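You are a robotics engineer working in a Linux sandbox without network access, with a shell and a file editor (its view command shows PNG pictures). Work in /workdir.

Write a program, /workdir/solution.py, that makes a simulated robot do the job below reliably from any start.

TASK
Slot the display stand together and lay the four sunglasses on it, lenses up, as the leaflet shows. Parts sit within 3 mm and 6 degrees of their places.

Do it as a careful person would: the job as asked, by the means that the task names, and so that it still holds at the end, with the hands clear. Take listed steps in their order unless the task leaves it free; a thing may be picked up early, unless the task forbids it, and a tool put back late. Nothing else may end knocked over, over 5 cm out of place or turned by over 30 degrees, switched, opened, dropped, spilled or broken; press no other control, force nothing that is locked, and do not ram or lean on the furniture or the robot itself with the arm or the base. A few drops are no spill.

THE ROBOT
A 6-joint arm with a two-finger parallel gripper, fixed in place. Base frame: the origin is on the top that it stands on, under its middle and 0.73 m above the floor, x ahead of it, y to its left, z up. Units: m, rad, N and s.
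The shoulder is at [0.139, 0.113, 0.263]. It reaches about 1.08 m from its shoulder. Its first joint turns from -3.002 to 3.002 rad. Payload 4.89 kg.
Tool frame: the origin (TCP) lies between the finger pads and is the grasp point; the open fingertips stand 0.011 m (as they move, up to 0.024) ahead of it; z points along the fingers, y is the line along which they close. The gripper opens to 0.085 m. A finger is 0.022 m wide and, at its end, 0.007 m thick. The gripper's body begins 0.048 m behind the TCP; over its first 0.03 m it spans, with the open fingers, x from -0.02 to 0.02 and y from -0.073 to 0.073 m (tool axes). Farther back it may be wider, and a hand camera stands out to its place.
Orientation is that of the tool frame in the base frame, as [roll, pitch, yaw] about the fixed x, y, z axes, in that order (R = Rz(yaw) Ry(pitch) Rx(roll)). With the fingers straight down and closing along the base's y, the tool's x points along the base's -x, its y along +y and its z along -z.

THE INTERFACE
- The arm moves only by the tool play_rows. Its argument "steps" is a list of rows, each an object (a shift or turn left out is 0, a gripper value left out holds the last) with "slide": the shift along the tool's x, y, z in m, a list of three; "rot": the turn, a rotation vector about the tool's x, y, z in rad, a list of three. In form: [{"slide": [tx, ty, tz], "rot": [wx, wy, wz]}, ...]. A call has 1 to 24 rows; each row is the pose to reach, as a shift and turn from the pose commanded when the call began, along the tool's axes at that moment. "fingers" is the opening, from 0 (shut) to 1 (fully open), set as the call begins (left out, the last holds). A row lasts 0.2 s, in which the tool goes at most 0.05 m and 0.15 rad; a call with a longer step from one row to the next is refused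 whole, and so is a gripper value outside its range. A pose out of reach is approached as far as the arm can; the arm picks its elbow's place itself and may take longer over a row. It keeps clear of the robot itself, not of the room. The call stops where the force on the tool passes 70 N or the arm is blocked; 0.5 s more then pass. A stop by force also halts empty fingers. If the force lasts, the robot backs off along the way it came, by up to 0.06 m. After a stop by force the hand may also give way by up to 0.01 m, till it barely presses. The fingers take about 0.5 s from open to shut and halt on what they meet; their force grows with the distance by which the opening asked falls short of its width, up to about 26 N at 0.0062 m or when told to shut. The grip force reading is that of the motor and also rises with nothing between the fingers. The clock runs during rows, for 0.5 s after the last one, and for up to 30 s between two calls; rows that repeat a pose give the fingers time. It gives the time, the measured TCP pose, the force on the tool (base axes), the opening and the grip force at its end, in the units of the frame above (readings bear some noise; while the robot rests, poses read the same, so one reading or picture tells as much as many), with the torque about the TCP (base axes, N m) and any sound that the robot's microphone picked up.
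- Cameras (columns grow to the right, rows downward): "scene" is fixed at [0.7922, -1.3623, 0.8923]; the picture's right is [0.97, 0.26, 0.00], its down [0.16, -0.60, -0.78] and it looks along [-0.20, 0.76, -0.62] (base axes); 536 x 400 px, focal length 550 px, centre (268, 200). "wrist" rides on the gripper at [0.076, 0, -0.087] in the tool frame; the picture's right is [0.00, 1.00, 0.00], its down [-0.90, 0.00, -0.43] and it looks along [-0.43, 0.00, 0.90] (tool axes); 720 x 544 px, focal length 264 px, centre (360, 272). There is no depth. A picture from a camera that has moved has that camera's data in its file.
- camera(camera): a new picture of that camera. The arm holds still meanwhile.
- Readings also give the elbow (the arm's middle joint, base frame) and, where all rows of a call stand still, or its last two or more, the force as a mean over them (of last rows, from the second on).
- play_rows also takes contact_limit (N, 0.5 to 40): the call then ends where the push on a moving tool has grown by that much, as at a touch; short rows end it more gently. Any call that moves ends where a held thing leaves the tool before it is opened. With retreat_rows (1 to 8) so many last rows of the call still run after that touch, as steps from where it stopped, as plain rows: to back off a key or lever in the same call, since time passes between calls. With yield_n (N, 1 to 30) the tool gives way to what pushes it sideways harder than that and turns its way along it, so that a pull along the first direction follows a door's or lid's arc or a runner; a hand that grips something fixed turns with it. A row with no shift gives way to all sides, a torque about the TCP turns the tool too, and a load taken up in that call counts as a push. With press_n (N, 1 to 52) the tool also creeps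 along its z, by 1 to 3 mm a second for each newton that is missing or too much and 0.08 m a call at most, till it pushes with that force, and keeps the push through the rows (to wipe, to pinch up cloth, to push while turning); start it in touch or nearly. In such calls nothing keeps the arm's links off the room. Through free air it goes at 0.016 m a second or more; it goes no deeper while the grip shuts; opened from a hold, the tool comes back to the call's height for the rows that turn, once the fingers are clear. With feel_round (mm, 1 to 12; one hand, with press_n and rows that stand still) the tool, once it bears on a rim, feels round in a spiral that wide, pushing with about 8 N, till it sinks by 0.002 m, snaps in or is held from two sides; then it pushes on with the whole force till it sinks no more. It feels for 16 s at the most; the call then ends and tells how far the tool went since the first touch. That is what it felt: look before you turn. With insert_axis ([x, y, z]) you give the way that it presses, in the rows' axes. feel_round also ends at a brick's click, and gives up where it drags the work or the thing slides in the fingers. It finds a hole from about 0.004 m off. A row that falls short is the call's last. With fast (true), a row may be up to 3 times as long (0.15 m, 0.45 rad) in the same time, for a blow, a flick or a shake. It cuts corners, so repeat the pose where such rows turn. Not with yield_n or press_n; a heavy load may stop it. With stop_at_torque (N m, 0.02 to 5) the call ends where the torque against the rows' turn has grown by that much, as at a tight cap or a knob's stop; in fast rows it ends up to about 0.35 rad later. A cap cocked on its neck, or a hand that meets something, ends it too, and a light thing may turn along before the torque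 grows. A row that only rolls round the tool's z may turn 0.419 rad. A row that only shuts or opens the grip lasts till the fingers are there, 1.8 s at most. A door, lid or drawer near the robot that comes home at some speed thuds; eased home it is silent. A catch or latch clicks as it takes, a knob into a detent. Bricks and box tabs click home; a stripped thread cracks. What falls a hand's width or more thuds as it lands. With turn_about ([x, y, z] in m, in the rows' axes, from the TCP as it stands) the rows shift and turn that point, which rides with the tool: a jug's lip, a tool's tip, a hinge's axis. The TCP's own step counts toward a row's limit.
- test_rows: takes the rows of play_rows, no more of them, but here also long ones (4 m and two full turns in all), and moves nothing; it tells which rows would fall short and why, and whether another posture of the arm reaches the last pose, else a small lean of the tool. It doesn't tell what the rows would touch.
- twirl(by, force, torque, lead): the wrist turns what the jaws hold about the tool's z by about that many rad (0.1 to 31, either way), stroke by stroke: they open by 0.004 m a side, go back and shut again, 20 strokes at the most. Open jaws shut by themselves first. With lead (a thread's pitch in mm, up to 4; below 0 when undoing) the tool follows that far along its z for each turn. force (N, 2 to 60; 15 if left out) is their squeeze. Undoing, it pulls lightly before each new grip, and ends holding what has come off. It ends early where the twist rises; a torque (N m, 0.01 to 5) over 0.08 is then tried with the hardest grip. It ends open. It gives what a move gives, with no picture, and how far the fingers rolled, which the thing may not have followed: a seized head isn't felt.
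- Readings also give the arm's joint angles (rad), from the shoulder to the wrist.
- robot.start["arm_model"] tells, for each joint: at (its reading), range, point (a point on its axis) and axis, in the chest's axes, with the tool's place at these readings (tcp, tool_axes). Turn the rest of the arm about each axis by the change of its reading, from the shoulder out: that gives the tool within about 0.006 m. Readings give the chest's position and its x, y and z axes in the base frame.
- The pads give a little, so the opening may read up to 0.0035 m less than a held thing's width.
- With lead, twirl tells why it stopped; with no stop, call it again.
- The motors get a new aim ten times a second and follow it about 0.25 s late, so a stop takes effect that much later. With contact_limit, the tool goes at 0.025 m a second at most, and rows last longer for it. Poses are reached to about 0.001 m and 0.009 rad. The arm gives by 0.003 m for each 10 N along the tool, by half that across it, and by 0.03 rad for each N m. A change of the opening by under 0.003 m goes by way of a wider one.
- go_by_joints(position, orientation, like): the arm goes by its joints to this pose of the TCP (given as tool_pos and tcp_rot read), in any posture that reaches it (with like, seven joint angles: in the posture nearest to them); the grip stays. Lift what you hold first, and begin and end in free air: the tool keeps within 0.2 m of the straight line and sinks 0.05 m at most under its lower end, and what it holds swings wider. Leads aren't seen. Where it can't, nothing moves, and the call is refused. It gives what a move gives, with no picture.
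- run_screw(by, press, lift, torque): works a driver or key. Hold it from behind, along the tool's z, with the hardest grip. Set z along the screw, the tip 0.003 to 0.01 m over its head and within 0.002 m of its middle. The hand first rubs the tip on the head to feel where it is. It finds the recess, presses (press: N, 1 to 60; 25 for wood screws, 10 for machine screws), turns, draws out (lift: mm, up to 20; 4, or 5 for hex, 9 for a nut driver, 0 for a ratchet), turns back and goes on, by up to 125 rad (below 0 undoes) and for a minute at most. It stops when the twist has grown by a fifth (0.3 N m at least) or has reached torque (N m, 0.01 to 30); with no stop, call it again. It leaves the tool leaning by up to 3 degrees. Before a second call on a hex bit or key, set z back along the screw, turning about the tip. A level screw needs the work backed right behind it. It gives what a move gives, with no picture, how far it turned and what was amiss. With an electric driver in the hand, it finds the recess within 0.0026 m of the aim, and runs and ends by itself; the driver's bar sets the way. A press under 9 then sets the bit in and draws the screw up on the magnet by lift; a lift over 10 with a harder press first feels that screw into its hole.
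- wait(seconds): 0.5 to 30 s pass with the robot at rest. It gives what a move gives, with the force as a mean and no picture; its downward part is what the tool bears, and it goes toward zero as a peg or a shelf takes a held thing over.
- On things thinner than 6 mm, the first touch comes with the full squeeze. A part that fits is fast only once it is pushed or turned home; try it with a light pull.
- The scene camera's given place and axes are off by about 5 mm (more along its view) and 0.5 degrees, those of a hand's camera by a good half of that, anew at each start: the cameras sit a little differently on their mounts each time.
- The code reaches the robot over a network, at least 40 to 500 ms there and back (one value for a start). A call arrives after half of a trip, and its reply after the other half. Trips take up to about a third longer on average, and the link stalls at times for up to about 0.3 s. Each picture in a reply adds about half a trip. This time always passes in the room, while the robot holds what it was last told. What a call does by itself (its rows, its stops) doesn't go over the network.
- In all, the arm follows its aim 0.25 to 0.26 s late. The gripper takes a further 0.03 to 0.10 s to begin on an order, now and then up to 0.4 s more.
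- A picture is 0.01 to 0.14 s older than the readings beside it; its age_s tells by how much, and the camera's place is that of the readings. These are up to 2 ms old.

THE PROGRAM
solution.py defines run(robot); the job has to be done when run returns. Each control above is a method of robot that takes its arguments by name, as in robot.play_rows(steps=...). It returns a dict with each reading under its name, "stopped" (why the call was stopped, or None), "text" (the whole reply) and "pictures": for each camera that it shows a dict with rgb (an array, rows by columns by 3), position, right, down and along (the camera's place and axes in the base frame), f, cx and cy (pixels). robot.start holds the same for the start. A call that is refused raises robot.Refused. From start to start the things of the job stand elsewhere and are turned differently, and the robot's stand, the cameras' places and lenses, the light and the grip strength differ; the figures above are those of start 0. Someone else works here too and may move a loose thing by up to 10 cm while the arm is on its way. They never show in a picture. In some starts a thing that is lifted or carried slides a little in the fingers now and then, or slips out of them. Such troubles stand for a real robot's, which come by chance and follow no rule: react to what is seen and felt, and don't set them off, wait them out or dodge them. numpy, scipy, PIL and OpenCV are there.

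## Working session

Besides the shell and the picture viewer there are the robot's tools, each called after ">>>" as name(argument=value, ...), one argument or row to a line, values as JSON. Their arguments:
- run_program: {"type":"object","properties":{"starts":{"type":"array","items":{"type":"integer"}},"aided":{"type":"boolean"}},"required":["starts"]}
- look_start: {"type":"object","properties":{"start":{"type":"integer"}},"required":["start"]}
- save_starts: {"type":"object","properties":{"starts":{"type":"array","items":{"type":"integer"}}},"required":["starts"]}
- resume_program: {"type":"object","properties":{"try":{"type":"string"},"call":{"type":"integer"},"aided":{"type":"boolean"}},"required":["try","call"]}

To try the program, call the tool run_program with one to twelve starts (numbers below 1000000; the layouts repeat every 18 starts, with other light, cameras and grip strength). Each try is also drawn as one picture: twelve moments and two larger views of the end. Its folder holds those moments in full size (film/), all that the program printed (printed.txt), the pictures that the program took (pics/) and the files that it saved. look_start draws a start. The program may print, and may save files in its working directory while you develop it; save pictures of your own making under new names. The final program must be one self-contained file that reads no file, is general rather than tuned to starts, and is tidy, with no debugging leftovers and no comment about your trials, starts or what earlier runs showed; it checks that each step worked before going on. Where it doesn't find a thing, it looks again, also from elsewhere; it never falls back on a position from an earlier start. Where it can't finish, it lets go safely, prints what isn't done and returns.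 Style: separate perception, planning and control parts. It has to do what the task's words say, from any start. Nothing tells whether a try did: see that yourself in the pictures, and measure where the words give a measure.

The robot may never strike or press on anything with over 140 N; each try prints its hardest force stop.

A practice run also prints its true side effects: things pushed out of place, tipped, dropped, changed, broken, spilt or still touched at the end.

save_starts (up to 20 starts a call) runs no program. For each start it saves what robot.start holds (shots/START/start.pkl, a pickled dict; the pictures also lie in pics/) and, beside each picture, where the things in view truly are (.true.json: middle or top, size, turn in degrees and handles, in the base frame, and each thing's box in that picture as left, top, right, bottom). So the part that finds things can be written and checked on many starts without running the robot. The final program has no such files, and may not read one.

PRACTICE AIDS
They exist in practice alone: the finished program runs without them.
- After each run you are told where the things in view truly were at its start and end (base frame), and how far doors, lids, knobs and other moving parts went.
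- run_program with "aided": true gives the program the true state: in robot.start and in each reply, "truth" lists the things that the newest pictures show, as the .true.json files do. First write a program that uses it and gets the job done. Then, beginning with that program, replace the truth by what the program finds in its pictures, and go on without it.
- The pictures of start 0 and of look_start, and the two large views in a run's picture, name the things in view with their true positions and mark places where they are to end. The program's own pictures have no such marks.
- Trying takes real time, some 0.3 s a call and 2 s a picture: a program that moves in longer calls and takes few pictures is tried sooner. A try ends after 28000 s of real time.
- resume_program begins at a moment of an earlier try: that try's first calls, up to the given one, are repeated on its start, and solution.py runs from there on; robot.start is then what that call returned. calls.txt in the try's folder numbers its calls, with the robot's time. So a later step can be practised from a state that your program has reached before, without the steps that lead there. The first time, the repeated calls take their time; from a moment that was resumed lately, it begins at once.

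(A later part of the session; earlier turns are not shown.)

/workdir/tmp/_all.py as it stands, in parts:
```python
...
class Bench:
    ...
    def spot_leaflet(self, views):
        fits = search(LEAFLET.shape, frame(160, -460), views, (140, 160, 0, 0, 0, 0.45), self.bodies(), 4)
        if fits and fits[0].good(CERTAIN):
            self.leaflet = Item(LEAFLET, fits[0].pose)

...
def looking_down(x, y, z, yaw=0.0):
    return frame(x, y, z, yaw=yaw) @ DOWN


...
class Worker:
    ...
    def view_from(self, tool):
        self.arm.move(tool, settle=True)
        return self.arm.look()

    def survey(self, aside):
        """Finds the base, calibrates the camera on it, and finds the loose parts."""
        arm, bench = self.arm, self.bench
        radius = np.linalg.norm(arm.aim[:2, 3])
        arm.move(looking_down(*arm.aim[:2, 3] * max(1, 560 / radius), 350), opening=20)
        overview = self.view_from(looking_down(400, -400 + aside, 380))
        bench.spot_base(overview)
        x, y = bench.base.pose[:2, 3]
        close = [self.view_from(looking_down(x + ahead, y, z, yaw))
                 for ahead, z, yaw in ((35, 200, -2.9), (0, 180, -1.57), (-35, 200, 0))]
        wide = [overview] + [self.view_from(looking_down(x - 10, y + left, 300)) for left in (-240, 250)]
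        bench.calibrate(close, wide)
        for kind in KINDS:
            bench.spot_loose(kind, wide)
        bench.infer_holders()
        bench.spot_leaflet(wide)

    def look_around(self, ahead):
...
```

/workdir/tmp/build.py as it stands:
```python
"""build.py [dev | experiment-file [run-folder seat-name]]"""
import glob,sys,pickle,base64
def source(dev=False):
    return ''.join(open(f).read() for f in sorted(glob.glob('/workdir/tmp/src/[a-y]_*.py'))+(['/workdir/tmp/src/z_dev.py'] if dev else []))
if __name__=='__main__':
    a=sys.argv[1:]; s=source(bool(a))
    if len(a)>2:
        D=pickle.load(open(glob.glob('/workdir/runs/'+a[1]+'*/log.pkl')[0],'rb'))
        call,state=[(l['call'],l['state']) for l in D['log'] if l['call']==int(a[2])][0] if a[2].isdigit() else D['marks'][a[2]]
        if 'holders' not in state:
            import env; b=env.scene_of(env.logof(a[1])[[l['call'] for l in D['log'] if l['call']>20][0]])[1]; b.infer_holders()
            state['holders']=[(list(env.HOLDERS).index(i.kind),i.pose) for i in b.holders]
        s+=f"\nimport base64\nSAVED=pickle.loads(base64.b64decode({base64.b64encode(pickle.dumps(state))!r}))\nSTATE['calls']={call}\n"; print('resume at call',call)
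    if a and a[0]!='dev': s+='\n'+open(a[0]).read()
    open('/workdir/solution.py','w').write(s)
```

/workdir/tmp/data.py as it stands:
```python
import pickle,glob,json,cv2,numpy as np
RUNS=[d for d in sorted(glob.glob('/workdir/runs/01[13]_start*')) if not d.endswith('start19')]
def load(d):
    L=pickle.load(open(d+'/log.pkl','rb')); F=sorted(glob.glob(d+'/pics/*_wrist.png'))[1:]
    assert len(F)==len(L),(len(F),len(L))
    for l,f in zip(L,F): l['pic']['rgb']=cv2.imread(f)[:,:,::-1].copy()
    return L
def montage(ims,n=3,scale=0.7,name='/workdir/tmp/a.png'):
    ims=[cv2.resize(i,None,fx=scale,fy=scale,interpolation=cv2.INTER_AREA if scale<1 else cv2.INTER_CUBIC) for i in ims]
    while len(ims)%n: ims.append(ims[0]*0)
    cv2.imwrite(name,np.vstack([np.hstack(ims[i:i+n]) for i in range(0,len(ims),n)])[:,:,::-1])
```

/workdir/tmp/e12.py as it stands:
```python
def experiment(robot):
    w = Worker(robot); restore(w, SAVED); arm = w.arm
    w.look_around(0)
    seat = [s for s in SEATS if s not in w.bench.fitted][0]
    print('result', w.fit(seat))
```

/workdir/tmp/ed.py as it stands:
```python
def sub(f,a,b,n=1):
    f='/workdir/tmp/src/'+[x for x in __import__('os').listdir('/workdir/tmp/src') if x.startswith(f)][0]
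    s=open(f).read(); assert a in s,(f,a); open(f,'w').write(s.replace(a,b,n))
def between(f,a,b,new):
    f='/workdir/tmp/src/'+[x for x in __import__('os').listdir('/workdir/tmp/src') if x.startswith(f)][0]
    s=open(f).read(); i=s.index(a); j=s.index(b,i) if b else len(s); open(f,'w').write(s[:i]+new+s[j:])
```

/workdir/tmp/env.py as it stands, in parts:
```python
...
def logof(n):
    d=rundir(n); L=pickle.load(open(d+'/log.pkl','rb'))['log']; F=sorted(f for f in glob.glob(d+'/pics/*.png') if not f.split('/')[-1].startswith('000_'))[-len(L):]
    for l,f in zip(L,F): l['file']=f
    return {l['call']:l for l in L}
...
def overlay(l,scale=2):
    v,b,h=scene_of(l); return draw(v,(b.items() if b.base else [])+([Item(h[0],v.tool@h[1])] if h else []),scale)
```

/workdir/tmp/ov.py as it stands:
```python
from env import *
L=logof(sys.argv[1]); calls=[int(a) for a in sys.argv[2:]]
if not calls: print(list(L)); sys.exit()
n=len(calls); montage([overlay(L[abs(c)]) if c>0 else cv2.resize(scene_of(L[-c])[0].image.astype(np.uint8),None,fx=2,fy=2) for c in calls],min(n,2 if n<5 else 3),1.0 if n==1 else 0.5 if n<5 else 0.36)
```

View /workdir/tmp/a.png

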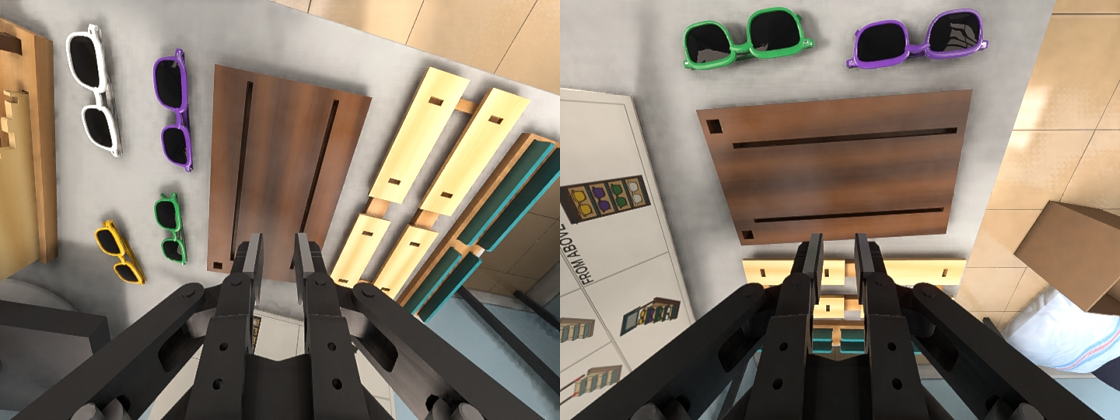

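```bash
cd /workdir/tmp; python3 - <<'E'
from ed import *
sub('e_','''        bench.spot_leaflet(wide)
''','''        bench.spot_leaflet([self.view_from(looking_down(290, -440, 400))] + wide)
''')
E
python3 build.py e12.py 040 135
```

```text
resume at call 135
```

>>> resume_program(
  try="040_start49",
  call=135,
  aided=true,
)

```text
start 49: the program ran to its end; ended at 506 s after 99 calls; force stops 0; side effects: none; picture: runs/045_start49/film.png
truly, at the start (base frame, m): stand base middle [0.414, -0.426, 0.009], turned 86.0 degrees; stepped cheek middle [0.303, -0.149, 0.057], turned 92.0 degrees; forked post middle [0.476, -0.134, 0.075], turned 92.0 degrees; stepped cheek middle [0.302, -0.113, 0.057], turned 92.0 degrees; forked post middle [0.474, -0.078, 0.075], turned 92.0 degrees; mirror sign middle [0.318, -0.075, 0.054], turned -178.0 degrees; front rail middle [0.511, -0.759, 0.018], turned -178.0 degrees; shelf board middle [0.54, -0.651, 0.015], turned -179.0 degrees; white sunglasses middle [0.552, -0.221, 0.013], turned 180.0 degrees; front rail middle [0.339, -0.764, 0.018], turned -178.0 degrees; shelf board middle [0.354, -0.654, 0.015], turned -179.0 degrees; green sunglasses middle [0.358, -0.284, 0.013], turned 175.0 degrees; front rail middle [0.51, -0.723, 0.018], turned -178.0 degrees; shelf board middle [0.538, -0.571, 0.015], turned -179.0 degrees; purple sunglasses middle [0.541, -0.287, 0.013], turned 179.0 degrees; front rail middle [0.338, -0.728, 0.018], turned -178.0 degrees
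truly, at the end (base frame, m): stand base middle [0.414, -0.426, 0.009], turned 86.0 degrees; stepped cheek middle [0.427, -0.377, 0.057], turned 86.0 degrees; forked post middle [0.476, -0.134, 0.075], turned 92.0 degrees; stepped cheek middle [0.421, -0.477, 0.057], turned 86.0 degrees; forked post middle [0.474, -0.078, 0.075], turned 92.0 degrees; mirror sign middle [0.318, -0.075, 0.054], turned -178.0 degrees; front rail middle [0.482, -0.431, 0.06], turned 87.0 degrees; shelf board middle [0.54, -0.651, 0.015], turned -179.0 degrees; white sunglasses middle [0.552, -0.221, 0.013], turned 180.0 degrees; front rail middle [0.339, -0.764, 0.018], turned -178.0 degrees; shelf board middle [0.354, -0.654, 0.015], turned -179.0 degrees; green sunglasses middle [0.358, -0.284, 0.013], turned 175.0 degrees; front rail middle [0.545, -0.436, 0.038], turned 87.0 degrees; shelf board middle [0.538, -0.571, 0.015], turned -179.0 degrees; purple sunglasses middle [0.541, -0.287, 0.013], turned 179.0 degrees; front rail middle [0.419, -0.426, 0.082], turned 87.0 degrees
rail of step 3: the rail is not where it was @162
result True @234
end calls 234 clock 506.0 cpu 37 @234
```

```bash
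cd /workdir && grep -v "^    \(refine\|search\|length\)" runs/045*/trace.txt | cut -c1-300
```

```text
    anyway ['0.87,0.86*0.80/533', '0.88,0.86*0.80/533', '0.87,0.86*0.80/533'] [ 417.8 -166.8   12. ]
    anyway ['0.64,0.61*0.94/478', '0.62,0.60*0.93/477', '0.62,0.60*0.93/477'] [314.8 -58.7  57. ]
== rail of step 3 call 141 clock 292.5 cpu 8
  examine 147 True [ 418.  -167.4   11.6] [99.9  4.2 -0.1] [-2.6 61.5 78.8]
    layby [650.   91.9   0.   -0.   -0.    0. ]
    no grasp [ 418.  -167.4   11.6]
  shove 150 [ 325.8 -172.7   37.9] [65.  -0.5] room 3.7
  examine 162 False [ 483.  -167.9   11.6] [99.9  4.2 -0.1] [-2.6 61.5 78.8]
rail of step 3: the rail is not where it was @162
    anyway ['0.96,0.93*0.95/592', '0.96,0.93*0.95/592', '0.96,0.93*0.95/591'] [ 428.4 -172.9    3.2]
  examine 177 True [ 428.2 -173.2    3. ] [99.9  3.8 -0. ] [-3.8 99.9 -0. ]
    no grasp [ 428.2 -173.2    3. ]
  shove 177 [ 336.2 -176.7   25.4] [35.   1.3] room 3.4
  examine 190 True [ 463.2 -171.8    3. ] [-99.9  -3.7   0. ] [-3.7 99.9 -0. ]
    grasp False 28 [ 64. -22.   0.] [  0. 100.  -0.] cost 0.17 room 4.7 at [ 463.2 -171.8    3. ] tilt 0.0
    way out [-0.  0.]
    fingers 0 27.9 [ 0.7 -0.6  1.1]
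    fingers 38 37.8 [ 0.7 -0.3 -0.4]
  laid 206 [-35.   -0.   14.    0.   -0.  174.5] tool [ 39.5 -57.   16.8] [-17.   98.5  -0.3]
  examine 212 True [615.2  96.9  13.5] [-99.6  -9.4  -0. ] [ -0.  -0. 100.]
    test 213 6 [609.3  95.9  34.5] [   0.    0. -100.] [99.6  9.4  0. ] -2.98 would fall short: row 4, 5, 6 (row 4: joint 6 at its end (1 is at the shoulder); short by 0.001 m and 0.227 rad; another posture of the arm reaches the last pose)
    grasp True 6 [ 0.  0. 20.] [   0.    0. -100.] cost 0.0 room 20.0 at [615.2  96.9  13.5] tilt 0.0
    way out [0. 0.]
    fingers 0 5.9 [0.1 0.1 0.5]
    peck 226 1 [ 11.4  -9.5  16.6   1.1 -29.9  -1.4] [ 0.3 -0.3  0.2]
    hold [ 1.2 -0.3  0.7  0.5  5.1 -1.2]
    peck 229 0 [  0.2   0.1   2.4   1.1 -31.9  -1.4] [-0.4 -0.1 -0.2]
    peck 230 1 [-0.4  0.1 -0.4 -0.9  1.1 -0.5] [0.6 0.6 0.3]
    fingers 16 15.8 [-0.5 -0.6 -0.5]
  placed rail of step 3 True [ 0.3  0.6 -0.  -7.7 -0.1 11.8]
result True @234
end calls 234 clock 506.0 cpu 37 @234
```

```bash
cd /workdir/tmp; python3 build.py dev; cp -r src src_046
```

```text
(no output)
```

>>> run_program(
  starts=[62,63,64,65,66,67,68,69,70,71],
  aided=true,
)

```text
start 62: the program ran to its end; ended at 1036 s after 458 calls; force stops 0; side effects: none; picture: runs/046_start62/film.png
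truly, at the start (base frame, m): stand base middle [0.44, -0.44, 0.009], turned 90.0 degrees; stepped cheek middle [0.421, -0.157, 0.057], turned 90.0 degrees; forked post middle [0.594, -0.149, 0.075], turned 90.0 degrees; stepped cheek middle [0.421, -0.121, 0.057], turned 90.0 degrees; forked post middle [0.594, -0.093, 0.075], turned 90.0 degrees; mirror sign middle [0.439, -0.084, 0.054], turned -180.0 degrees; front rail middle [0.51, -0.76, 0.018], turned 179.0 degrees; shelf board middle [0.542, -0.658, 0.015], turned 179.0 degrees; white sunglasses middle [0.539, -0.22, 0.013], turned -168.0 degrees; front rail middle [0.338, -0.757, 0.018], turned 179.0 degrees; shelf board middle [0.356, -0.654, 0.015], turned 179.0 degrees; green sunglasses middle [0.353, -0.284, 0.013], turned 172.0 degrees; front rail middle [0.51, -0.724, 0.018], turned 179.0 degrees; shelf board middle [0.543, -0.578, 0.015], turned 179.0 degrees; purple sunglasses middle [0.545, -0.289, 0.013], turned 177.0 degrees; front rail middle [0.338, -0.721, 0.018], turned 179.0 degrees
truly, at the end (base frame, m): stand base middle [0.44, -0.44, 0.009], turned 90.0 degrees; stepped cheek middle [0.449, -0.39, 0.057], turned 90.0 degrees; forked post middle [0.307, -0.368, 0.076], turned 90.0 degrees; stepped cheek middle [0.45, -0.49, 0.057], turned 90.0 degrees; forked post middle [0.307, -0.512, 0.076], turned 90.0 degrees; mirror sign middle [0.307, -0.44, 0.172], turned 90.0 degrees; front rail middle [0.508, -0.44, 0.06], turned 91.0 degrees; shelf board middle [0.352, -0.44, 0.107], turned 91.0 degrees; white sunglasses middle [0.542, -0.44, 0.057], turned 90.0 degrees; front rail middle [0.381, -0.44, 0.104], turned 91.0 degrees; shelf board middle [0.415, -0.44, 0.085], turned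 91.0 degrees; green sunglasses middle [0.479, -0.441, 0.079], turned 90.0 degrees; front rail middle [0.571, -0.44, 0.038], turned 91.0 degrees; shelf board middle [0.542, -0.44, 0.041], turned 91.0 degrees; purple sunglasses middle [0.415, -0.44, 0.101], turned 90.0 degrees; front rail middle [0.445, -0.44, 0.082], turned 91.0 degrees
The stand is complete. @458
end calls 458 clock 1036.4 cpu 125 @458

start 63: the program ran to its end; ended at 1143 s after 457 calls; force stops 0; side effects: none; picture: runs/046_start63/film.png
truly, at the start (base frame, m): stand base middle [0.409, -0.434, 0.009], turned 87.0 degrees; stepped cheek middle [0.326, -0.117, 0.057], turned 89.0 degrees; forked post middle [0.499, -0.11, 0.075], turned 89.0 degrees; stepped cheek middle [0.326, -0.081, 0.057], turned 89.0 degrees; forked post middle [0.499, -0.054, 0.075], turned 89.0 degrees; mirror sign middle [0.344, -0.043, 0.054], turned 179.0 degrees; front rail middle [0.47, -0.758, 0.018], turned -180.0 degrees; shelf board middle [0.495, -0.667, 0.015], turned 180.0 degrees; white sunglasses middle [0.5, -0.19, 0.013], turned 172.0 degrees; front rail middle [0.298, -0.758, 0.018], turned -180.0 degrees; shelf board middle [0.309, -0.666, 0.015], turned 180.0 degrees; green sunglasses middle [0.267, -0.284, 0.013], turned -169.0 degrees; front rail middle [0.47, -0.722, 0.018], turned -180.0 degrees; shelf board middle [0.495, -0.587, 0.015], turned 180.0 degrees; purple sunglasses middle [0.483, -0.288, 0.013], turned 178.0 degrees; front rail middle [0.298, -0.722, 0.018], turned -180.0 degrees
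truly, at the end (base frame, m): stand base middle [0.409, -0.434, 0.009], turned 87.0 degrees; stepped cheek middle [0.42, -0.384, 0.057], turned 87.0 degrees; forked post middle [0.279, -0.356, 0.076], turned 87.0 degrees; stepped cheek middle [0.416, -0.484, 0.057], turned 87.0 degrees; forked post middle [0.273, -0.5, 0.076], turned 87.0 degrees; mirror sign middle [0.276, -0.428, 0.172], turned 87.0 degrees; front rail middle [0.476, -0.437, 0.06], turned 87.0 degrees; shelf board middle [0.32, -0.43, 0.107], turned 87.0 degrees; white sunglasses middle [0.508, -0.439, 0.057], turned 87.0 degrees; front rail middle [0.35, -0.431, 0.104], turned 87.0 degrees; shelf board middle [0.383, -0.433, 0.085], turned 87.0 degrees; green sunglasses middle [0.448, -0.436, 0.079], turned 86.0 degrees; front rail middle [0.538, -0.44, 0.038], turned 87.0 degrees; shelf board middle [0.509, -0.439, 0.041], turned 87.0 degrees; purple sunglasses middle [0.384, -0.433, 0.101], turned 87.0 degrees; front rail middle [0.413, -0.434, 0.082], turned 87.0 degrees
The stand is complete. @457
end calls 457 clock 1143.2 cpu 126 @457

start 64: the simulator could not run this start; take another

start 65: the program ran to its end; ended at 1245 s after 509 calls; force stops 0; side effects: none; picture: runs/046_start65/film.png
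truly, at the start (base frame, m): stand base middle [0.347, -0.384, 0.009], turned 92.0 degrees; stepped cheek middle [0.328, -0.071, 0.057], turned 87.0 degrees; forked post middle [0.501, -0.074, 0.075], turned 87.0 degrees; stepped cheek middle [0.33, -0.035, 0.057], turned 87.0 degrees; forked post middle [0.504, -0.018, 0.075], turned 87.0 degrees; mirror sign middle [0.35, 0.001, 0.054], turned 177.0 degrees; front rail middle [0.394, -0.707, 0.018], turned -178.0 degrees; shelf board middle [0.428, -0.602, 0.015], turned -179.0 degrees; white sunglasses middle [0.433, -0.168, 0.013], turned 179.0 degrees; front rail middle [0.222, -0.714, 0.018], turned -178.0 degrees; shelf board middle [0.242, -0.606, 0.015], turned -179.0 degrees; green sunglasses middle [0.22, -0.25, 0.013], turned 179.0 degrees; front rail middle [0.392, -0.671, 0.018], turned -178.0 degrees; shelf board middle [0.426, -0.522, 0.015], turned -179.0 degrees; purple sunglasses middle [0.414, -0.237, 0.013], turned -176.0 degrees; front rail middle [0.22, -0.678, 0.018], turned -178.0 degrees
truly, at the end (base frame, m): stand base middle [0.346, -0.384, 0.009], turned 92.0 degrees; stepped cheek middle [0.354, -0.333, 0.057], turned 92.0 degrees; forked post middle [0.211, -0.317, 0.076], turned 92.0 degrees; stepped cheek middle [0.358, -0.433, 0.057], turned 92.0 degrees; forked post middle [0.217, -0.461, 0.076], turned 92.0 degrees; mirror sign middle [0.214, -0.389, 0.172], turned 92.0 degrees; front rail middle [0.414, -0.381, 0.06], turned 92.0 degrees; shelf board middle [0.258, -0.387, 0.107], turned 92.0 degrees; white sunglasses middle [0.447, -0.38, 0.057], turned 91.0 degrees; front rail middle [0.288, -0.386, 0.104], turned 92.0 degrees; shelf board middle [0.321, -0.385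, 0.085], turned 92.0 degrees; green sunglasses middle [0.385, -0.382, 0.079], turned 93.0 degrees; front rail middle [0.476, -0.379, 0.038], turned 92.0 degrees; shelf board middle [0.447, -0.38, 0.041], turned 92.0 degrees; purple sunglasses middle [0.322, -0.385, 0.101], turned 92.0 degrees; front rail middle [0.351, -0.384, 0.082], turned 92.0 degrees
The stand is complete. @509
end calls 509 clock 1245.4 cpu 133 @509

start 66: the program ran to its end; ended at 762 s after 266 calls; force stops 0; side effects: none; picture: runs/046_start66/film.png
truly, at the start (base frame, m): stand base middle [0.398, -0.443, 0.009], turned 88.0 degrees; stepped cheek middle [0.363, -0.123, 0.057], turned 94.0 degrees; forked post middle [0.535, -0.103, 0.075], turned 94.0 degrees; stepped cheek middle [0.36, -0.087, 0.057], turned 94.0 degrees; forked post middle [0.531, -0.048, 0.075], turned 94.0 degrees; mirror sign middle [0.376, -0.048, 0.054], turned -176.0 degrees; front rail middle [0.493, -0.763, 0.018], turned -180.0 degrees; shelf board middle [0.528, -0.661, 0.015], turned 180.0 degrees; white sunglasses middle [0.508, -0.212, 0.013], turned -179.0 degrees; front rail middle [0.321, -0.764, 0.018], turned -180.0 degrees; shelf board middle [0.342, -0.661, 0.015], turned 180.0 degrees; green sunglasses middle [0.333, -0.277, 0.013], turned -180.0 degrees; front rail middle [0.493, -0.727, 0.018], turned -180.0 degrees; shelf board middle [0.528, -0.581, 0.015], turned 180.0 degrees; purple sunglasses middle [0.506, -0.283, 0.013], turned -170.0 degrees; front rail middle [0.321, -0.728, 0.018], turned -180.0 degrees
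truly, at the end (base frame, m): stand base middle [0.398, -0.443, 0.009], turned 88.0 degrees; stepped cheek middle [0.41, -0.393, 0.057], turned 88.0 degrees; forked post middle [0.535, -0.103, 0.075], turned 94.0 degrees; stepped cheek middle [0.407, -0.493, 0.057], turned 88.0 degrees; forked post middle [0.531, -0.048, 0.075], turned 94.0 degrees; mirror sign middle [0.376, -0.048, 0.054], turned -176.0 degrees; front rail middle [0.34, -0.441, 0.104], turned 89.0 degrees; shelf board middle [0.528, -0.661, 0.015], turned 180.0 degrees; white sunglasses middle [0.508, -0.212, 0.013], turned -179.0 degrees; front rail middle [0.403, -0.443, 0.082], turned 88.0 degrees; shelf board middle [0.342, -0.661, 0.015], turned 180.0 degrees; green sunglasses middle [0.333, -0.277, 0.013], turned -180.0 degrees; front rail middle [0.529, -0.446, 0.038], turned 88.0 degrees; shelf board middle [0.528, -0.581, 0.015], turned 180.0 degrees; purple sunglasses middle [0.506, -0.283, 0.013], turned -170.0 degrees; front rail middle [0.466, -0.445, 0.06], turned 89.0 degrees
board of step 1: the board is not where it was @199
board of step 1: the board is not where it was @210
board of step 1: the board is not where it was @221
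board of step 1: the board is not where it was @232
board of step 1: the board is not where it was @243
board of step 1: the board is not where it was @254
board of step 1: the board is not where it was @265
Not done: board of step 1, board of step 2, board of step 3, board of step 4, first post, second post, sign, white sunglasses, green sunglasses, purple sunglasses, yellow sunglasses @266
end calls 266 clock 761.5 cpu 200 @266

start 67: the program ran to its end; ended at 1169 s after 465 calls; force stops 0; side effects: stand mirror is still touched; picture: runs/046_start67/film.png
truly, at the start (base frame, m): stand base middle [0.414, -0.426, 0.009], turned 86.0 degrees; stepped cheek middle [0.303, -0.149, 0.057], turned 92.0 degrees; forked post middle [0.476, -0.134, 0.075], turned 92.0 degrees; stepped cheek middle [0.302, -0.113, 0.057], turned 92.0 degrees; forked post middle [0.474, -0.078, 0.075], turned 92.0 degrees; mirror sign middle [0.318, -0.075, 0.054], turned -178.0 degrees; front rail middle [0.511, -0.759, 0.018], turned -178.0 degrees; shelf board middle [0.54, -0.651, 0.015], turned -179.0 degrees; white sunglasses middle [0.552, -0.221, 0.013], turned 180.0 degrees; front rail middle [0.339, -0.764, 0.018], turned -178.0 degrees; shelf board middle [0.354, -0.654, 0.015], turned -179.0 degrees; green sunglasses middle [0.358, -0.284, 0.013], turned 175.0 degrees; front rail middle [0.51, -0.723, 0.018], turned -178.0 degrees; shelf board middle [0.538, -0.571, 0.015], turned -179.0 degrees; purple sunglasses middle [0.541, -0.287, 0.013], turned 179.0 degrees; front rail middle [0.338, -0.728, 0.018], turned -178.0 degrees
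truly, at the end (base frame, m): stand base middle [0.414, -0.426, 0.009], turned 86.0 degrees; stepped cheek middle [0.428, -0.377, 0.057], turned 86.0 degrees; forked post middle [0.286, -0.345, 0.076], turned 86.0 degrees; stepped cheek middle [0.421, -0.477, 0.057], turned 86.0 degrees; forked post middle [0.276, -0.489, 0.076], turned 86.0 degrees; mirror sign middle [0.534, 0.284, 0.055], turned -160.0 degrees; front rail middle [0.482, -0.431, 0.06], turned 86.0 degrees; shelf board middle [0.327, -0.419, 0.107], turned 86.0 degrees; white sunglasses middle [0.552, -0.221, 0.013], turned 180.0 degrees; front rail middle [0.357, -0.422, 0.104], turned 86.0 degrees; shelf board middle [0.391, -0.424, 0.085], turned 86.0 degrees; green sunglasses middle [0.358, -0.284, 0.013], turned 175.0 degrees; front rail middle [0.545, -0.436, 0.038], turned 86.0 degrees; shelf board middle [0.516, -0.433, 0.041], turned 86.0 degrees; purple sunglasses middle [0.541, -0.287, 0.013], turned 179.0 degrees; front rail middle [0.419, -0.427, 0.082], turned 86.0 degrees
sign: the sign does not meet the stand where it should @390
sign: the sign does not meet the stand where it should @404
sign: the sign does not meet the stand where it should @417
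sign: the sign does not meet the stand where it should @430
sign: the sign does not meet the stand where it should @443
sign: the sign does not meet the stand where it should @456
withdrawing: the sign does not meet the table @465
Not done: sign, white sunglasses, green sunglasses, purple sunglasses, yellow sunglasses @465
end calls 465 clock 1169.0 cpu 164 @465

start 68: the program ran to its end; ended at 1334 s after 536 calls; force stops 0; side effects: none; picture: runs/046_start68/film.png
truly, at the start (base frame, m): stand base middle [0.399, -0.421, 0.009], turned 91.0 degrees; stepped cheek middle [0.347, -0.127, 0.057], turned 91.0 degrees; forked post middle [0.52, -0.116, 0.075], turned 91.0 degrees; stepped cheek middle [0.347, -0.091, 0.057], turned 91.0 degrees; forked post middle [0.519, -0.06, 0.075], turned 91.0 degrees; mirror sign middle [0.364, -0.053, 0.054], turned -179.0 degrees; front rail middle [0.532, -0.761, 0.018], turned 179.0 degrees; shelf board middle [0.547, -0.643, 0.015], turned -176.0 degrees; white sunglasses middle [0.511, -0.203, 0.013], turned -169.0 degrees; front rail middle [0.36, -0.758, 0.018], turned 179.0 degrees; shelf board middle [0.361, -0.656, 0.015], turned -176.0 degrees; green sunglasses middle [0.346, -0.29, 0.013], turned -179.0 degrees; front rail middle [0.532, -0.725, 0.018], turned 179.0 degrees; shelf board middle [0.541, -0.563, 0.015], turned -176.0 degrees; purple sunglasses middle [0.503, -0.294, 0.013], turned 180.0 degrees; front rail middle [0.36, -0.722, 0.018], turned 179.0 degrees
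truly, at the end (base frame, m): stand base middle [0.399, -0.421, 0.009], turned 91.0 degrees; stepped cheek middle [0.407, -0.371, 0.057], turned 91.0 degrees; forked post middle [0.265, -0.352, 0.076], turned 91.0 degrees; stepped cheek middle [0.409, -0.471, 0.057], turned 91.0 degrees; forked post middle [0.267, -0.495, 0.076], turned 91.0 degrees; mirror sign middle [0.266, -0.424, 0.172], turned 91.0 degrees; front rail middle [0.34, -0.422, 0.104], turned 91.0 degrees; shelf board middle [0.311, -0.422, 0.107], turned 91.0 degrees; white sunglasses middle [0.502, -0.42, 0.057], turned 90.0 degrees; front rail middle [0.403, -0.421, 0.082], turned 91.0 degrees; shelf board middle [0.374, -0.421, 0.085], turned 91.0 degrees; green sunglasses middle [0.436, -0.42, 0.079], turned 90.0 degrees; front rail middle [0.529, -0.419, 0.038], turned 91.0 degrees; shelf board middle [0.5, -0.419, 0.041], turned 91.0 degrees; purple sunglasses middle [0.375, -0.422, 0.101], turned 90.0 degrees; front rail middle [0.466, -0.42, 0.06], turned 91.0 degrees
rail of step 1: the rail does not meet the stand where it should @90
rail of step 1: the rail does not meet the stand where it should @104
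rail of step 1: the rail does not meet the stand where it should @118
board of step 1: the board is not where it was @240
The stand is complete. @536
end calls 536 clock 1333.6 cpu 160 @536

start 69: the simulator could not run this start; take another

start 70: the program ran to its end; ended at 2033 s after 775 calls; force stops 0; side effects: none; picture: runs/046_start70/film.png
truly, at the start (base frame, m): stand base middle [0.434, -0.446, 0.009], turned 91.0 degrees; stepped cheek middle [0.316, -0.132, 0.057], turned 90.0 degrees; forked post middle [0.489, -0.124, 0.075], turned 90.0 degrees; stepped cheek middle [0.316, -0.096, 0.057], turned 90.0 degrees; forked post middle [0.489, -0.068, 0.075], turned 90.0 degrees; mirror sign middle [0.334, -0.059, 0.054], turned -180.0 degrees; front rail middle [0.501, -0.767, 0.018], turned 178.0 degrees; shelf board middle [0.528, -0.661, 0.015], turned 180.0 degrees; white sunglasses middle [0.518, -0.184, 0.013], turned 179.0 degrees; front rail middle [0.329, -0.76, 0.018], turned 178.0 degrees; shelf board middle [0.342, -0.661, 0.015], turned 180.0 degrees; green sunglasses middle [0.282, -0.3, 0.013], turned 161.0 degrees; front rail middle [0.503, -0.731, 0.018], turned 178.0 degrees; shelf board middle [0.528, -0.581, 0.015], turned 180.0 degrees; purple sunglasses middle [0.485, -0.304, 0.013], turned 177.0 degrees; front rail middle [0.331, -0.724, 0.018], turned 178.0 degrees
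truly, at the end (base frame, m): stand base middle [0.434, -0.446, 0.009], turned 91.0 degrees; stepped cheek middle [0.443, -0.396, 0.057], turned 91.0 degrees; forked post middle [0.3, -0.376, 0.076], turned -89.0 degrees; stepped cheek middle [0.445, -0.496, 0.057], turned 91.0 degrees; forked post middle [0.302, -0.52, 0.076], turned 91.0 degrees; mirror sign middle [0.301, -0.448, 0.172], turned -89.0 degrees; front rail middle [0.502, -0.445, 0.06], turned 91.0 degrees; shelf board middle [0.367, -0.58, 0.017], turned 144.0 degrees; white sunglasses middle [0.536, -0.445, 0.057], turned 91.0 degrees; front rail middle [0.376, -0.447, 0.104], turned 91.0 degrees; shelf board middle [0.41, -0.446, 0.085], turned 91.0 degrees; green sunglasses middle [0.474, -0.445, 0.079], turned 91.0 degrees; front rail middle [0.565, -0.444, 0.038], turned 91.0 degrees; shelf board middle [0.536, -0.445, 0.041], turned 92.0 degrees; purple sunglasses middle [0.411, -0.447, 0.101], turned 91.0 degrees; front rail middle [0.439, -0.446, 0.082], turned 91.0 degrees
yellow sunglasses: the yellow sunglasses is not where it was @659
yellow sunglasses: the yellow sunglasses cannot be gripped where it lies @674
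yellow sunglasses: the yellow sunglasses is not where it was @702
yellow sunglasses: the yellow sunglasses cannot be gripped where it lies @717
yellow sunglasses: the yellow sunglasses cannot be gripped where it lies @732
yellow sunglasses: the yellow sunglasses is not where it was @759
yellow sunglasses: the yellow sunglasses cannot be gripped where it lies @774
Not done: yellow sunglasses @775
end calls 775 clock 2033.3 cpu 364 @775

start 71: the program ran to its end; ended at 1197 s after 464 calls; force stops 0; side effects: none; picture: runs/046_start71/film.png
truly, at the start (base frame, m): stand base middle [0.469, -0.431, 0.009], turned 84.0 degrees; stepped cheek middle [0.343, -0.132, 0.057], turned 95.0 degrees; forked post middle [0.514, -0.109, 0.075], turned 95.0 degrees; stepped cheek middle [0.339, -0.096, 0.057], turned 95.0 degrees; forked post middle [0.509, -0.053, 0.075], turned 95.0 degrees; mirror sign middle [0.354, -0.057, 0.054], turned -175.0 degrees; front rail middle [0.545, -0.765, 0.018], turned 180.0 degrees; shelf board middle [0.549, -0.672, 0.015], turned -179.0 degrees; white sunglasses middle [0.554, -0.212, 0.013], turned -169.0 degrees; front rail middle [0.373, -0.765, 0.018], turned 180.0 degrees; shelf board middle [0.363, -0.674, 0.015], turned -179.0 degrees; green sunglasses middle [0.356, -0.293, 0.013], turned -180.0 degrees; front rail middle [0.545, -0.729, 0.018], turned 180.0 degrees; shelf board middle [0.548, -0.592, 0.015], turned -179.0 degrees; purple sunglasses middle [0.562, -0.292, 0.013], turned -179.0 degrees; front rail middle [0.373, -0.729, 0.018], turned 180.0 degrees
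truly, at the end (base frame, m): stand base middle [0.469, -0.431, 0.009], turned 84.0 degrees; stepped cheek middle [0.484, -0.382, 0.057], turned 84.0 degrees; forked post middle [0.344, -0.346, 0.076], turned 84.0 degrees; stepped cheek middle [0.474, -0.482, 0.057], turned 84.0 degrees; forked post middle [0.33, -0.489, 0.076], turned 84.0 degrees; mirror sign middle [0.337, -0.418, 0.172], turned 84.0 degrees; front rail middle [0.536, -0.438, 0.06], turned 84.0 degrees; shelf board middle [0.381, -0.422, 0.107], turned 84.0 degrees; white sunglasses middle [0.568, -0.442, 0.057], turned 84.0 degrees; front rail middle [0.411, -0.425, 0.104], turned 84.0 degrees; shelf board middle [0.444, -0.428, 0.085], turned 84.0 degrees; green sunglasses middle [0.507, -0.436, 0.079], turned 84.0 degrees; front rail middle [0.598, -0.444, 0.038], turned 84.0 degrees; shelf board middle [0.57, -0.441, 0.041], turned 84.0 degrees; purple sunglasses middle [0.445, -0.43, 0.101], turned 83.0 degrees; front rail middle [0.473, -0.431, 0.082], turned 84.0 degrees
first cheek: the cheek slipped out of the fingers @23
The stand is complete. @464
end calls 464 clock 1197.2 cpu 131 @464
```

```bash
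cd /workdir; ls runs | tail -11; grep -h leaflet runs/046*/trace.txt; grep -h "^    !" runs/046*/trace.txt | sed 's/[0-9.]\+/N/g' | sort | uniq -c | sort -rn | cut -c1-250; grep -A14 "== board of step 1" runs/046_start66/trace.txt | cut -c1-200; echo; grep -A12 "== board of step 1" runs/046_start68/trace.txt | cut -c1-200; echo; grep -A28 "== rail of step 1" runs/046_start68/trace.txt | cut -c1-200;  echo; grep -A28 "== sign" runs/046_start67/trace.txt | cut -c1-200
```

```text
045_start49
046_start62
046_start63
046_start64
046_start65
046_start66
046_start67
046_start68
046_start69
046_start70
046_start71
  leaflet [ 218.5 -439.3    0.     0.     0.   129.5]
  leaflet [ 130.4 -523.2   -0.    -0.    -0.   187.1]
  leaflet None
  leaflet [ 173.8 -529.5    0.     0.    -0.   129.4]
  leaflet [ 214.4 -463.6   -0.     0.    -0.   105.1]
  leaflet [ 222.5 -489.1   -0.     0.    -0.    16.9]
  leaflet [ 164.2 -483.1   -0.     0.    -0.   -21.4]
  leaflet [ 231.8 -518.9   -0.     0.     0.    31.6]
      2     ! N ['heard: thud']
      1     ! N ['stopped in row N: the held thing left the tool; the commanded pose is now the measured one']
      1     ! N ['out of reach, approached as far as the arm can: row N (row N: joint N at its end (N is at the shoulder); short by N m and N rad)']
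== board of step 1 call 174 clock 399.9 cpu 79
    search 1.00,1.00*0.23/148 0.79,0.73*0.24/154 0.63,0.63*0.21/113 0.57,0.57*0.22/117 0.62,0.58*0.19/162 [-0.  -0.1  0.1 -1.3  0.3  0.8]
    length 1.00,1.00*0.23/148 [-0.  -0.1  0.1 -1.3  0.3  0.8]
board of step 1: the board is not where it was @177
    refine 0.96,0.95*0.87/4858 [ 0.4 -0.   0.  -0.   0.  -0.2]
    refine 0.97,0.97*0.94/586 [ 0.1 -0.3  0.   0.   0.  -0.3]
    refine 0.82,0.81*0.96/696 [-0.1 -0.2  0.  -0.   0.   1.8]
    refine 0.89,0.88*0.61/680 [ 0.  -0.4  0.  -0.  -0.  -0.9]
    refine 0.89,0.88*0.30/680 [-0.  -0.3  0.  -0.  -0.   1.8]
    refine 0.93,0.90*0.93/259 [0.3 0.  0.  0.  0.  0.1]
    refine 0.96,0.92*0.90/277 [ 0.2  0.   0.   0.   0.  -1.8]
    refine 0.92,0.91*0.98/302 [-0.1  0.  -0.  -0.   0.  -0.9]
    refine 0.99,0.99*0.91/354 [ 0.1 -0.3 -0.  -0.   0.  -1.4]
    refine 0.89,0.89*0.88/354 [ 0.1 -0.1  0.  -0.   0.  -0.8]
    refine 0.97,0.97*0.84/354 [ 0.2 -0.   0.  -0.   0.   1. ]

== board of step 1 call 236 clock 600.0 cpu 99
  examine 240 False [ 432.7 -854.3   90.2] [-5.6 98.9 13.5] [-92.1   0.1 -39. ]
board of step 1: the board is not where it was @240
    refine 0.94,0.89*0.86/4868 [ 0.3 -0.1  0.   0.   0.   0.4]
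    refine 0.98,0.97*0.98/572 [0.  0.1 0.  0.  0.  0.7]
    refine 0.88,0.87*0.96/696 [ 0.   0.2  0.   0.  -0.  -1.1]
    refine 0.88,0.88*0.99/699 [ 0.   0.2  0.  -0.   0.  -0.4]
    refine 0.93,0.89*0.85/269 [ 0.  -0.1 -0.   0.   0.  -0.5]
    refine 0.94,0.89*0.51/324 [ 0.1  0.  -0.  -0.  -0.  -0. ]
    refine 0.85,0.78*0.99/324 [ 0.  -0.2 -0.  -0.  -0.  -1.5]
    refine 0.99,0.99*0.91/350 [ 0.   0.2  0.  -0.  -0.   0.8]
    refine 0.85,0.83*0.80/354 [ 0.1  0.1  0.  -0.  -0.   3.8]
    refine 0.92,0.91*0.89/354 [-0.   0.1  0.  -0.   0.  -0.2]

== rail of step 1 call 76 clock 197.8 cpu 69
    search 1.00,1.00*0.99/96 0.84,0.83*0.99/94 0.94,0.91*0.88/107 0.87,0.80*0.93/102 0.74,0.72*0.99/94 [ 0.1 -0.1 -0.  10.7  0.  -2.5]
    length 1.00,1.00*0.99/96 [ 0.1 -0.1 -0.  10.7 -0.  -2.6]
    grasp True 6 [ 0.  0. 20.] [   0.    0. -100.] cost 0.0 room 1.9 at [ 532.5 -724.6   17.5] tilt 0.01
    fingers 0 5.9 [ 0.8 -1.2  0.1]
    length 0.84,0.83*0.92/38 [ 0.2 -0.2 -0.   0.4  0.  -1.4]
    search 1.00,0.99*0.90/52 0.96,0.91*0.89/45 0.78,0.72*0.88/38 [ 0.6 -0.5  4.2  1.   0.  -1.5]
    refine 0.90,0.81*0.76/488 [-0.1  0.4 -0.  -0.   0.  -2.4]
    refine 0.93,0.90*0.99/162 [-0.   0.   0.   3.2 -0.   0.2]
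    refine 0.94,0.89*0.90/89 [ 0.2  0.2  0.  -3.2  0.  -0.3]
    peck 90 0 [ 12.6  -9.7   8.2  -4.6 -31.    1.4] [-1.   0.7 -0.8]
rail of step 1: the rail does not meet the stand where it should @90
    refine 0.95,0.92*0.87/3412 [ 0.2 -0.3 -0.   0.  -0.   1.5]
    refine 0.97,0.95*0.98/232 [-0.1  0.1 -0.   0.  -0.   0.2]
    refine 0.96,0.96*0.99/288 [-0.2  0.2 -0.   0.   0.   1.6]
    refine 0.96,0.95*0.98/232 [-0.   0.1 -0.   0.  -0.  -0. ]
    refine 0.92,0.91*0.85/567 [-0.1  0.2 -0.  -0.   0.   1.3]
    refine 0.89,0.88*1.00/695 [-0.   0.2 -0.   0.   0.  -1.5]
    refine 0.87,0.86*1.00/744 [-0.2  0.2 -0.   0.  -0.   1.6]
    refine 0.79,0.78*0.89/644 [-0.1  0.3 -0.   0.  -0.  -0.2]
    refine 0.93,0.89*0.86/318 [-0.3  0.1  0.  -0.  -0.  -0.2]
    refine 0.96,0.92*0.51/324 [-0.2 -0.1  0.   0.  -0.  -0.9]
    refine 0.89,0.82*0.98/325 [ 0.   0.6  0.  -0.  -0.  -4.6]
    refine 0.97,0.96*0.88/333 [-0.  -0.1 -0.  -0.   0.  -2.5]
    refine 0.85,0.83*0.78/354 [ 0.1  0.1  0.  -0.  -0.   3.1]
    refine 0.96,0.96*0.91/354 [ 0.   0.1 -0.   0.   0.  -1.3]
    refine 0.98,0.98*0.84/310 [-0.   0.1  0.  -0.   0.  -3. ]
    length 1.00,1.00*0.90/51 [ 0.  -0.1 -0.   0.4  0.   1.4]
    search 0.98,0.98*0.89/58 0.97,0.92*0.87/57 0.90,0.87*0.88/50 [ 0.2 -0.1  0.1  0.4  0.1  0.1]

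== sign call 331 clock 756.1 cpu 96
    search 0.93,0.87*0.95/120 0.93,0.87*0.95/122 0.67,0.60*0.94/118 0.57,0.54*0.88/112 0.61,0.55*0.83/130 [ -0.8  -0.1  -0.  -11.1   0.1   2.7]
    length 0.94,0.88*0.95/120 [ -0.8  -0.2  -0.  -11.6   0.1   2.8]
    test 335 3 [312. -72.  96.] [   0.    -1.2 -100. ] [-99.9  -4.2   0. ] 0.84 would fall short: row 3 (row 3: the arm would meet the robot's body; short by 0.014 m and 0.0 rad; no clear posture reac
    test 336 3 [312. -72.  96.] [ 12.   -0.7 -99.3] [-99.2  -4.3 -12. ] 0.95 would fall short: row 2, 3 (row 2: the arm would meet the robot's body; short by 0.018 m and 0.0 rad; another posture of th
    grasp True 4 [ 0.  0. 42.] [-12.   0. -99.] cost 0.0 room 20.0 at [317.9 -73.8  53.7] tilt 0.12
    fingers 0 3.6 [ 0.2 -0.9  1.1]
    length 0.77,0.77*0.78/44 [-0.8  0.3  0.   0.4 -0.1  2. ]
    search 0.98,0.98*0.84/50 0.95,0.95*0.85/50 0.87,0.81*0.84/48 [ 1.6  0.1  9.1  0.1 -0.   1. ]
    refine 0.95,0.94*0.89/1413 [ 0.2  0.1  0.   0.  -0.  -0.1]
    refine 1.00,0.96*0.83/16 [ 0.  -0.3  0.  -0.7  0.2  0.3]
    refine 0.79,0.71*0.76/19 [-0.  -0.  -0.  -0.   0.6  0.2]
    peck 349 0 [  9.2  -4.1  20.8   1.4 -20.8  -2.1] [ 0.1  0.1 -0.5]
sign: the sign does not meet the stand where it should @349
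    refine 0.92,0.89*0.83/5944 [-0.5  0.2  0.  -0.   0.  -0. ]
    refine 0.99,0.99*0.93/328 [-0.  -0.2 -0.  -0.  -0.   1.9]
    refine 0.70,0.68*0.66/354 [-0.1 -0.1  0.   0.  -0.   3.3]
    refine 0.93,0.93*0.83/354 [-0.  -0.2  0.   0.   0.   0.5]
    refine 0.99,0.99*0.70/354 [-0.  -0.1  0.  -0.   0.  -0.8]
    anyway ['0.75,0.73*0.87/242', '0.70,0.69*0.87/241', '0.68,0.67*0.89/241'] [ 356.9 -297.    -3.9]
    search 0.70,0.69*0.66/354 0.49,0.46*0.55/354 0.49,0.46*0.55/354 0.55,0.53*0.42/354 0.45,0.43*0.48/354 [-42.1  85.6   0.    0.   -0.  -91.8]
    length 0.97,0.97*0.85/52 [ 0.   0.   0.  -0.  -0.  -0.1]
    search 0.98,0.98*0.87/54 0.97,0.97*0.82/52 0.97,0.97*0.81/56 [ 1.2 -0.   2.3  0.1  0.  -0.9]
    refine 0.95,0.94*0.82/1444 [ 0.2 -0.1  0.   0.  -0.   0.8]
    refine 1.00,0.94*0.83/14 [ 0.  -0.2  0.   3.7  0.1 -0.4]
    refine 0.96,0.86*0.59/26 [ 0.   0.   0.   0.1 -0.6 -0. ]
    peck 363 0 [  9.3  -5.1  21.1  -1.8 -18.8  -6.1] [-0.8  0.2 -1.1]
sign: the sign does not meet the stand where it should @363
    refine 0.91,0.88*0.83/5938 [-0.3  0.2  0.  -0.   0.  -0.9]
```

```bash
cd /workdir/tmp; cat held.py; python3 ov.py 046_start67; python3 ov.py 046_start68 | cut -c1-200; python3 - <<'E'
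from env import *
A=logof('046_start67'); B=logof('046_start68'); C=logof('046_start66')
a=[c for c in A if 340<c<349][0]; b=[c for c in B if 82<c<90][0]
def crop(im,x,y,w): return cv2.resize(im[2*y:2*y+3*w//2,2*x:2*x+2*w],(640,480))
montage([crop(overlay(A[a]),210,100,300),crop(overlay(B[b]),210,100,300),crop(overlay(C[177]),0,0,720)],3,1.0)
E
```

```text
from env import *
import sys
for run in [a for a in sys.argv[1:] if a[0]!='-']:
    L=logof(run)
    for c,l in L.items():
        s=l['state']
        if not s or not s['load'] or not l['truth']: continue
        k=KINDS[s['load'][0]]; P=s['pose']@s['load'][1]; mid=carry(P,(k.points.min(0)+k.points.max(0))/2)
        t=min(l['truth'],key=lambda t:np.linalg.norm(1000*np.array(t['centre'])-mid))
        d=inv(s['pose'])[:3,:3]@(1000*np.array(t['centre'])-mid)
        if 1.6<np.linalg.norm(d)<40 or '-v' in sys.argv: print(run,c,k.name,d.round(1),t['tilt'],t['foot_top_z'])
[3, 6, 8, 10, 12, 14, 16, 18, 29, 43, 45, 58, 75, 77, 86, 97, 99, 108, 121, 124, 133, 152, 155, 164, 175, 178, 181, 188, 200, 204, 207, 214, 226, 229, 232, 239, 251, 254, 257, 264, 276, 279, 289, 304, 306, 316, 331, 334, 346, 352, 354, 356, 359, 366, 368, 370, 373, 379, 381, 383, 386, 393, 395, 397, 400, 407, 409, 411, 414, 420, 422, 424, 427, 433, 435, 437, 440, 446, 448, 450, 453, 460]
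[3, 6, 8, 10, 12, 14, 16, 18, 27, 41, 43, 52, 76, 78, 87, 94, 96, 98, 101, 108, 110, 112, 115, 122, 124, 126, 129, 164, 166, 175, 188, 191, 200, 211, 214, 223, 236, 238, 240, 243, 245, 247, 250, 253, 
```

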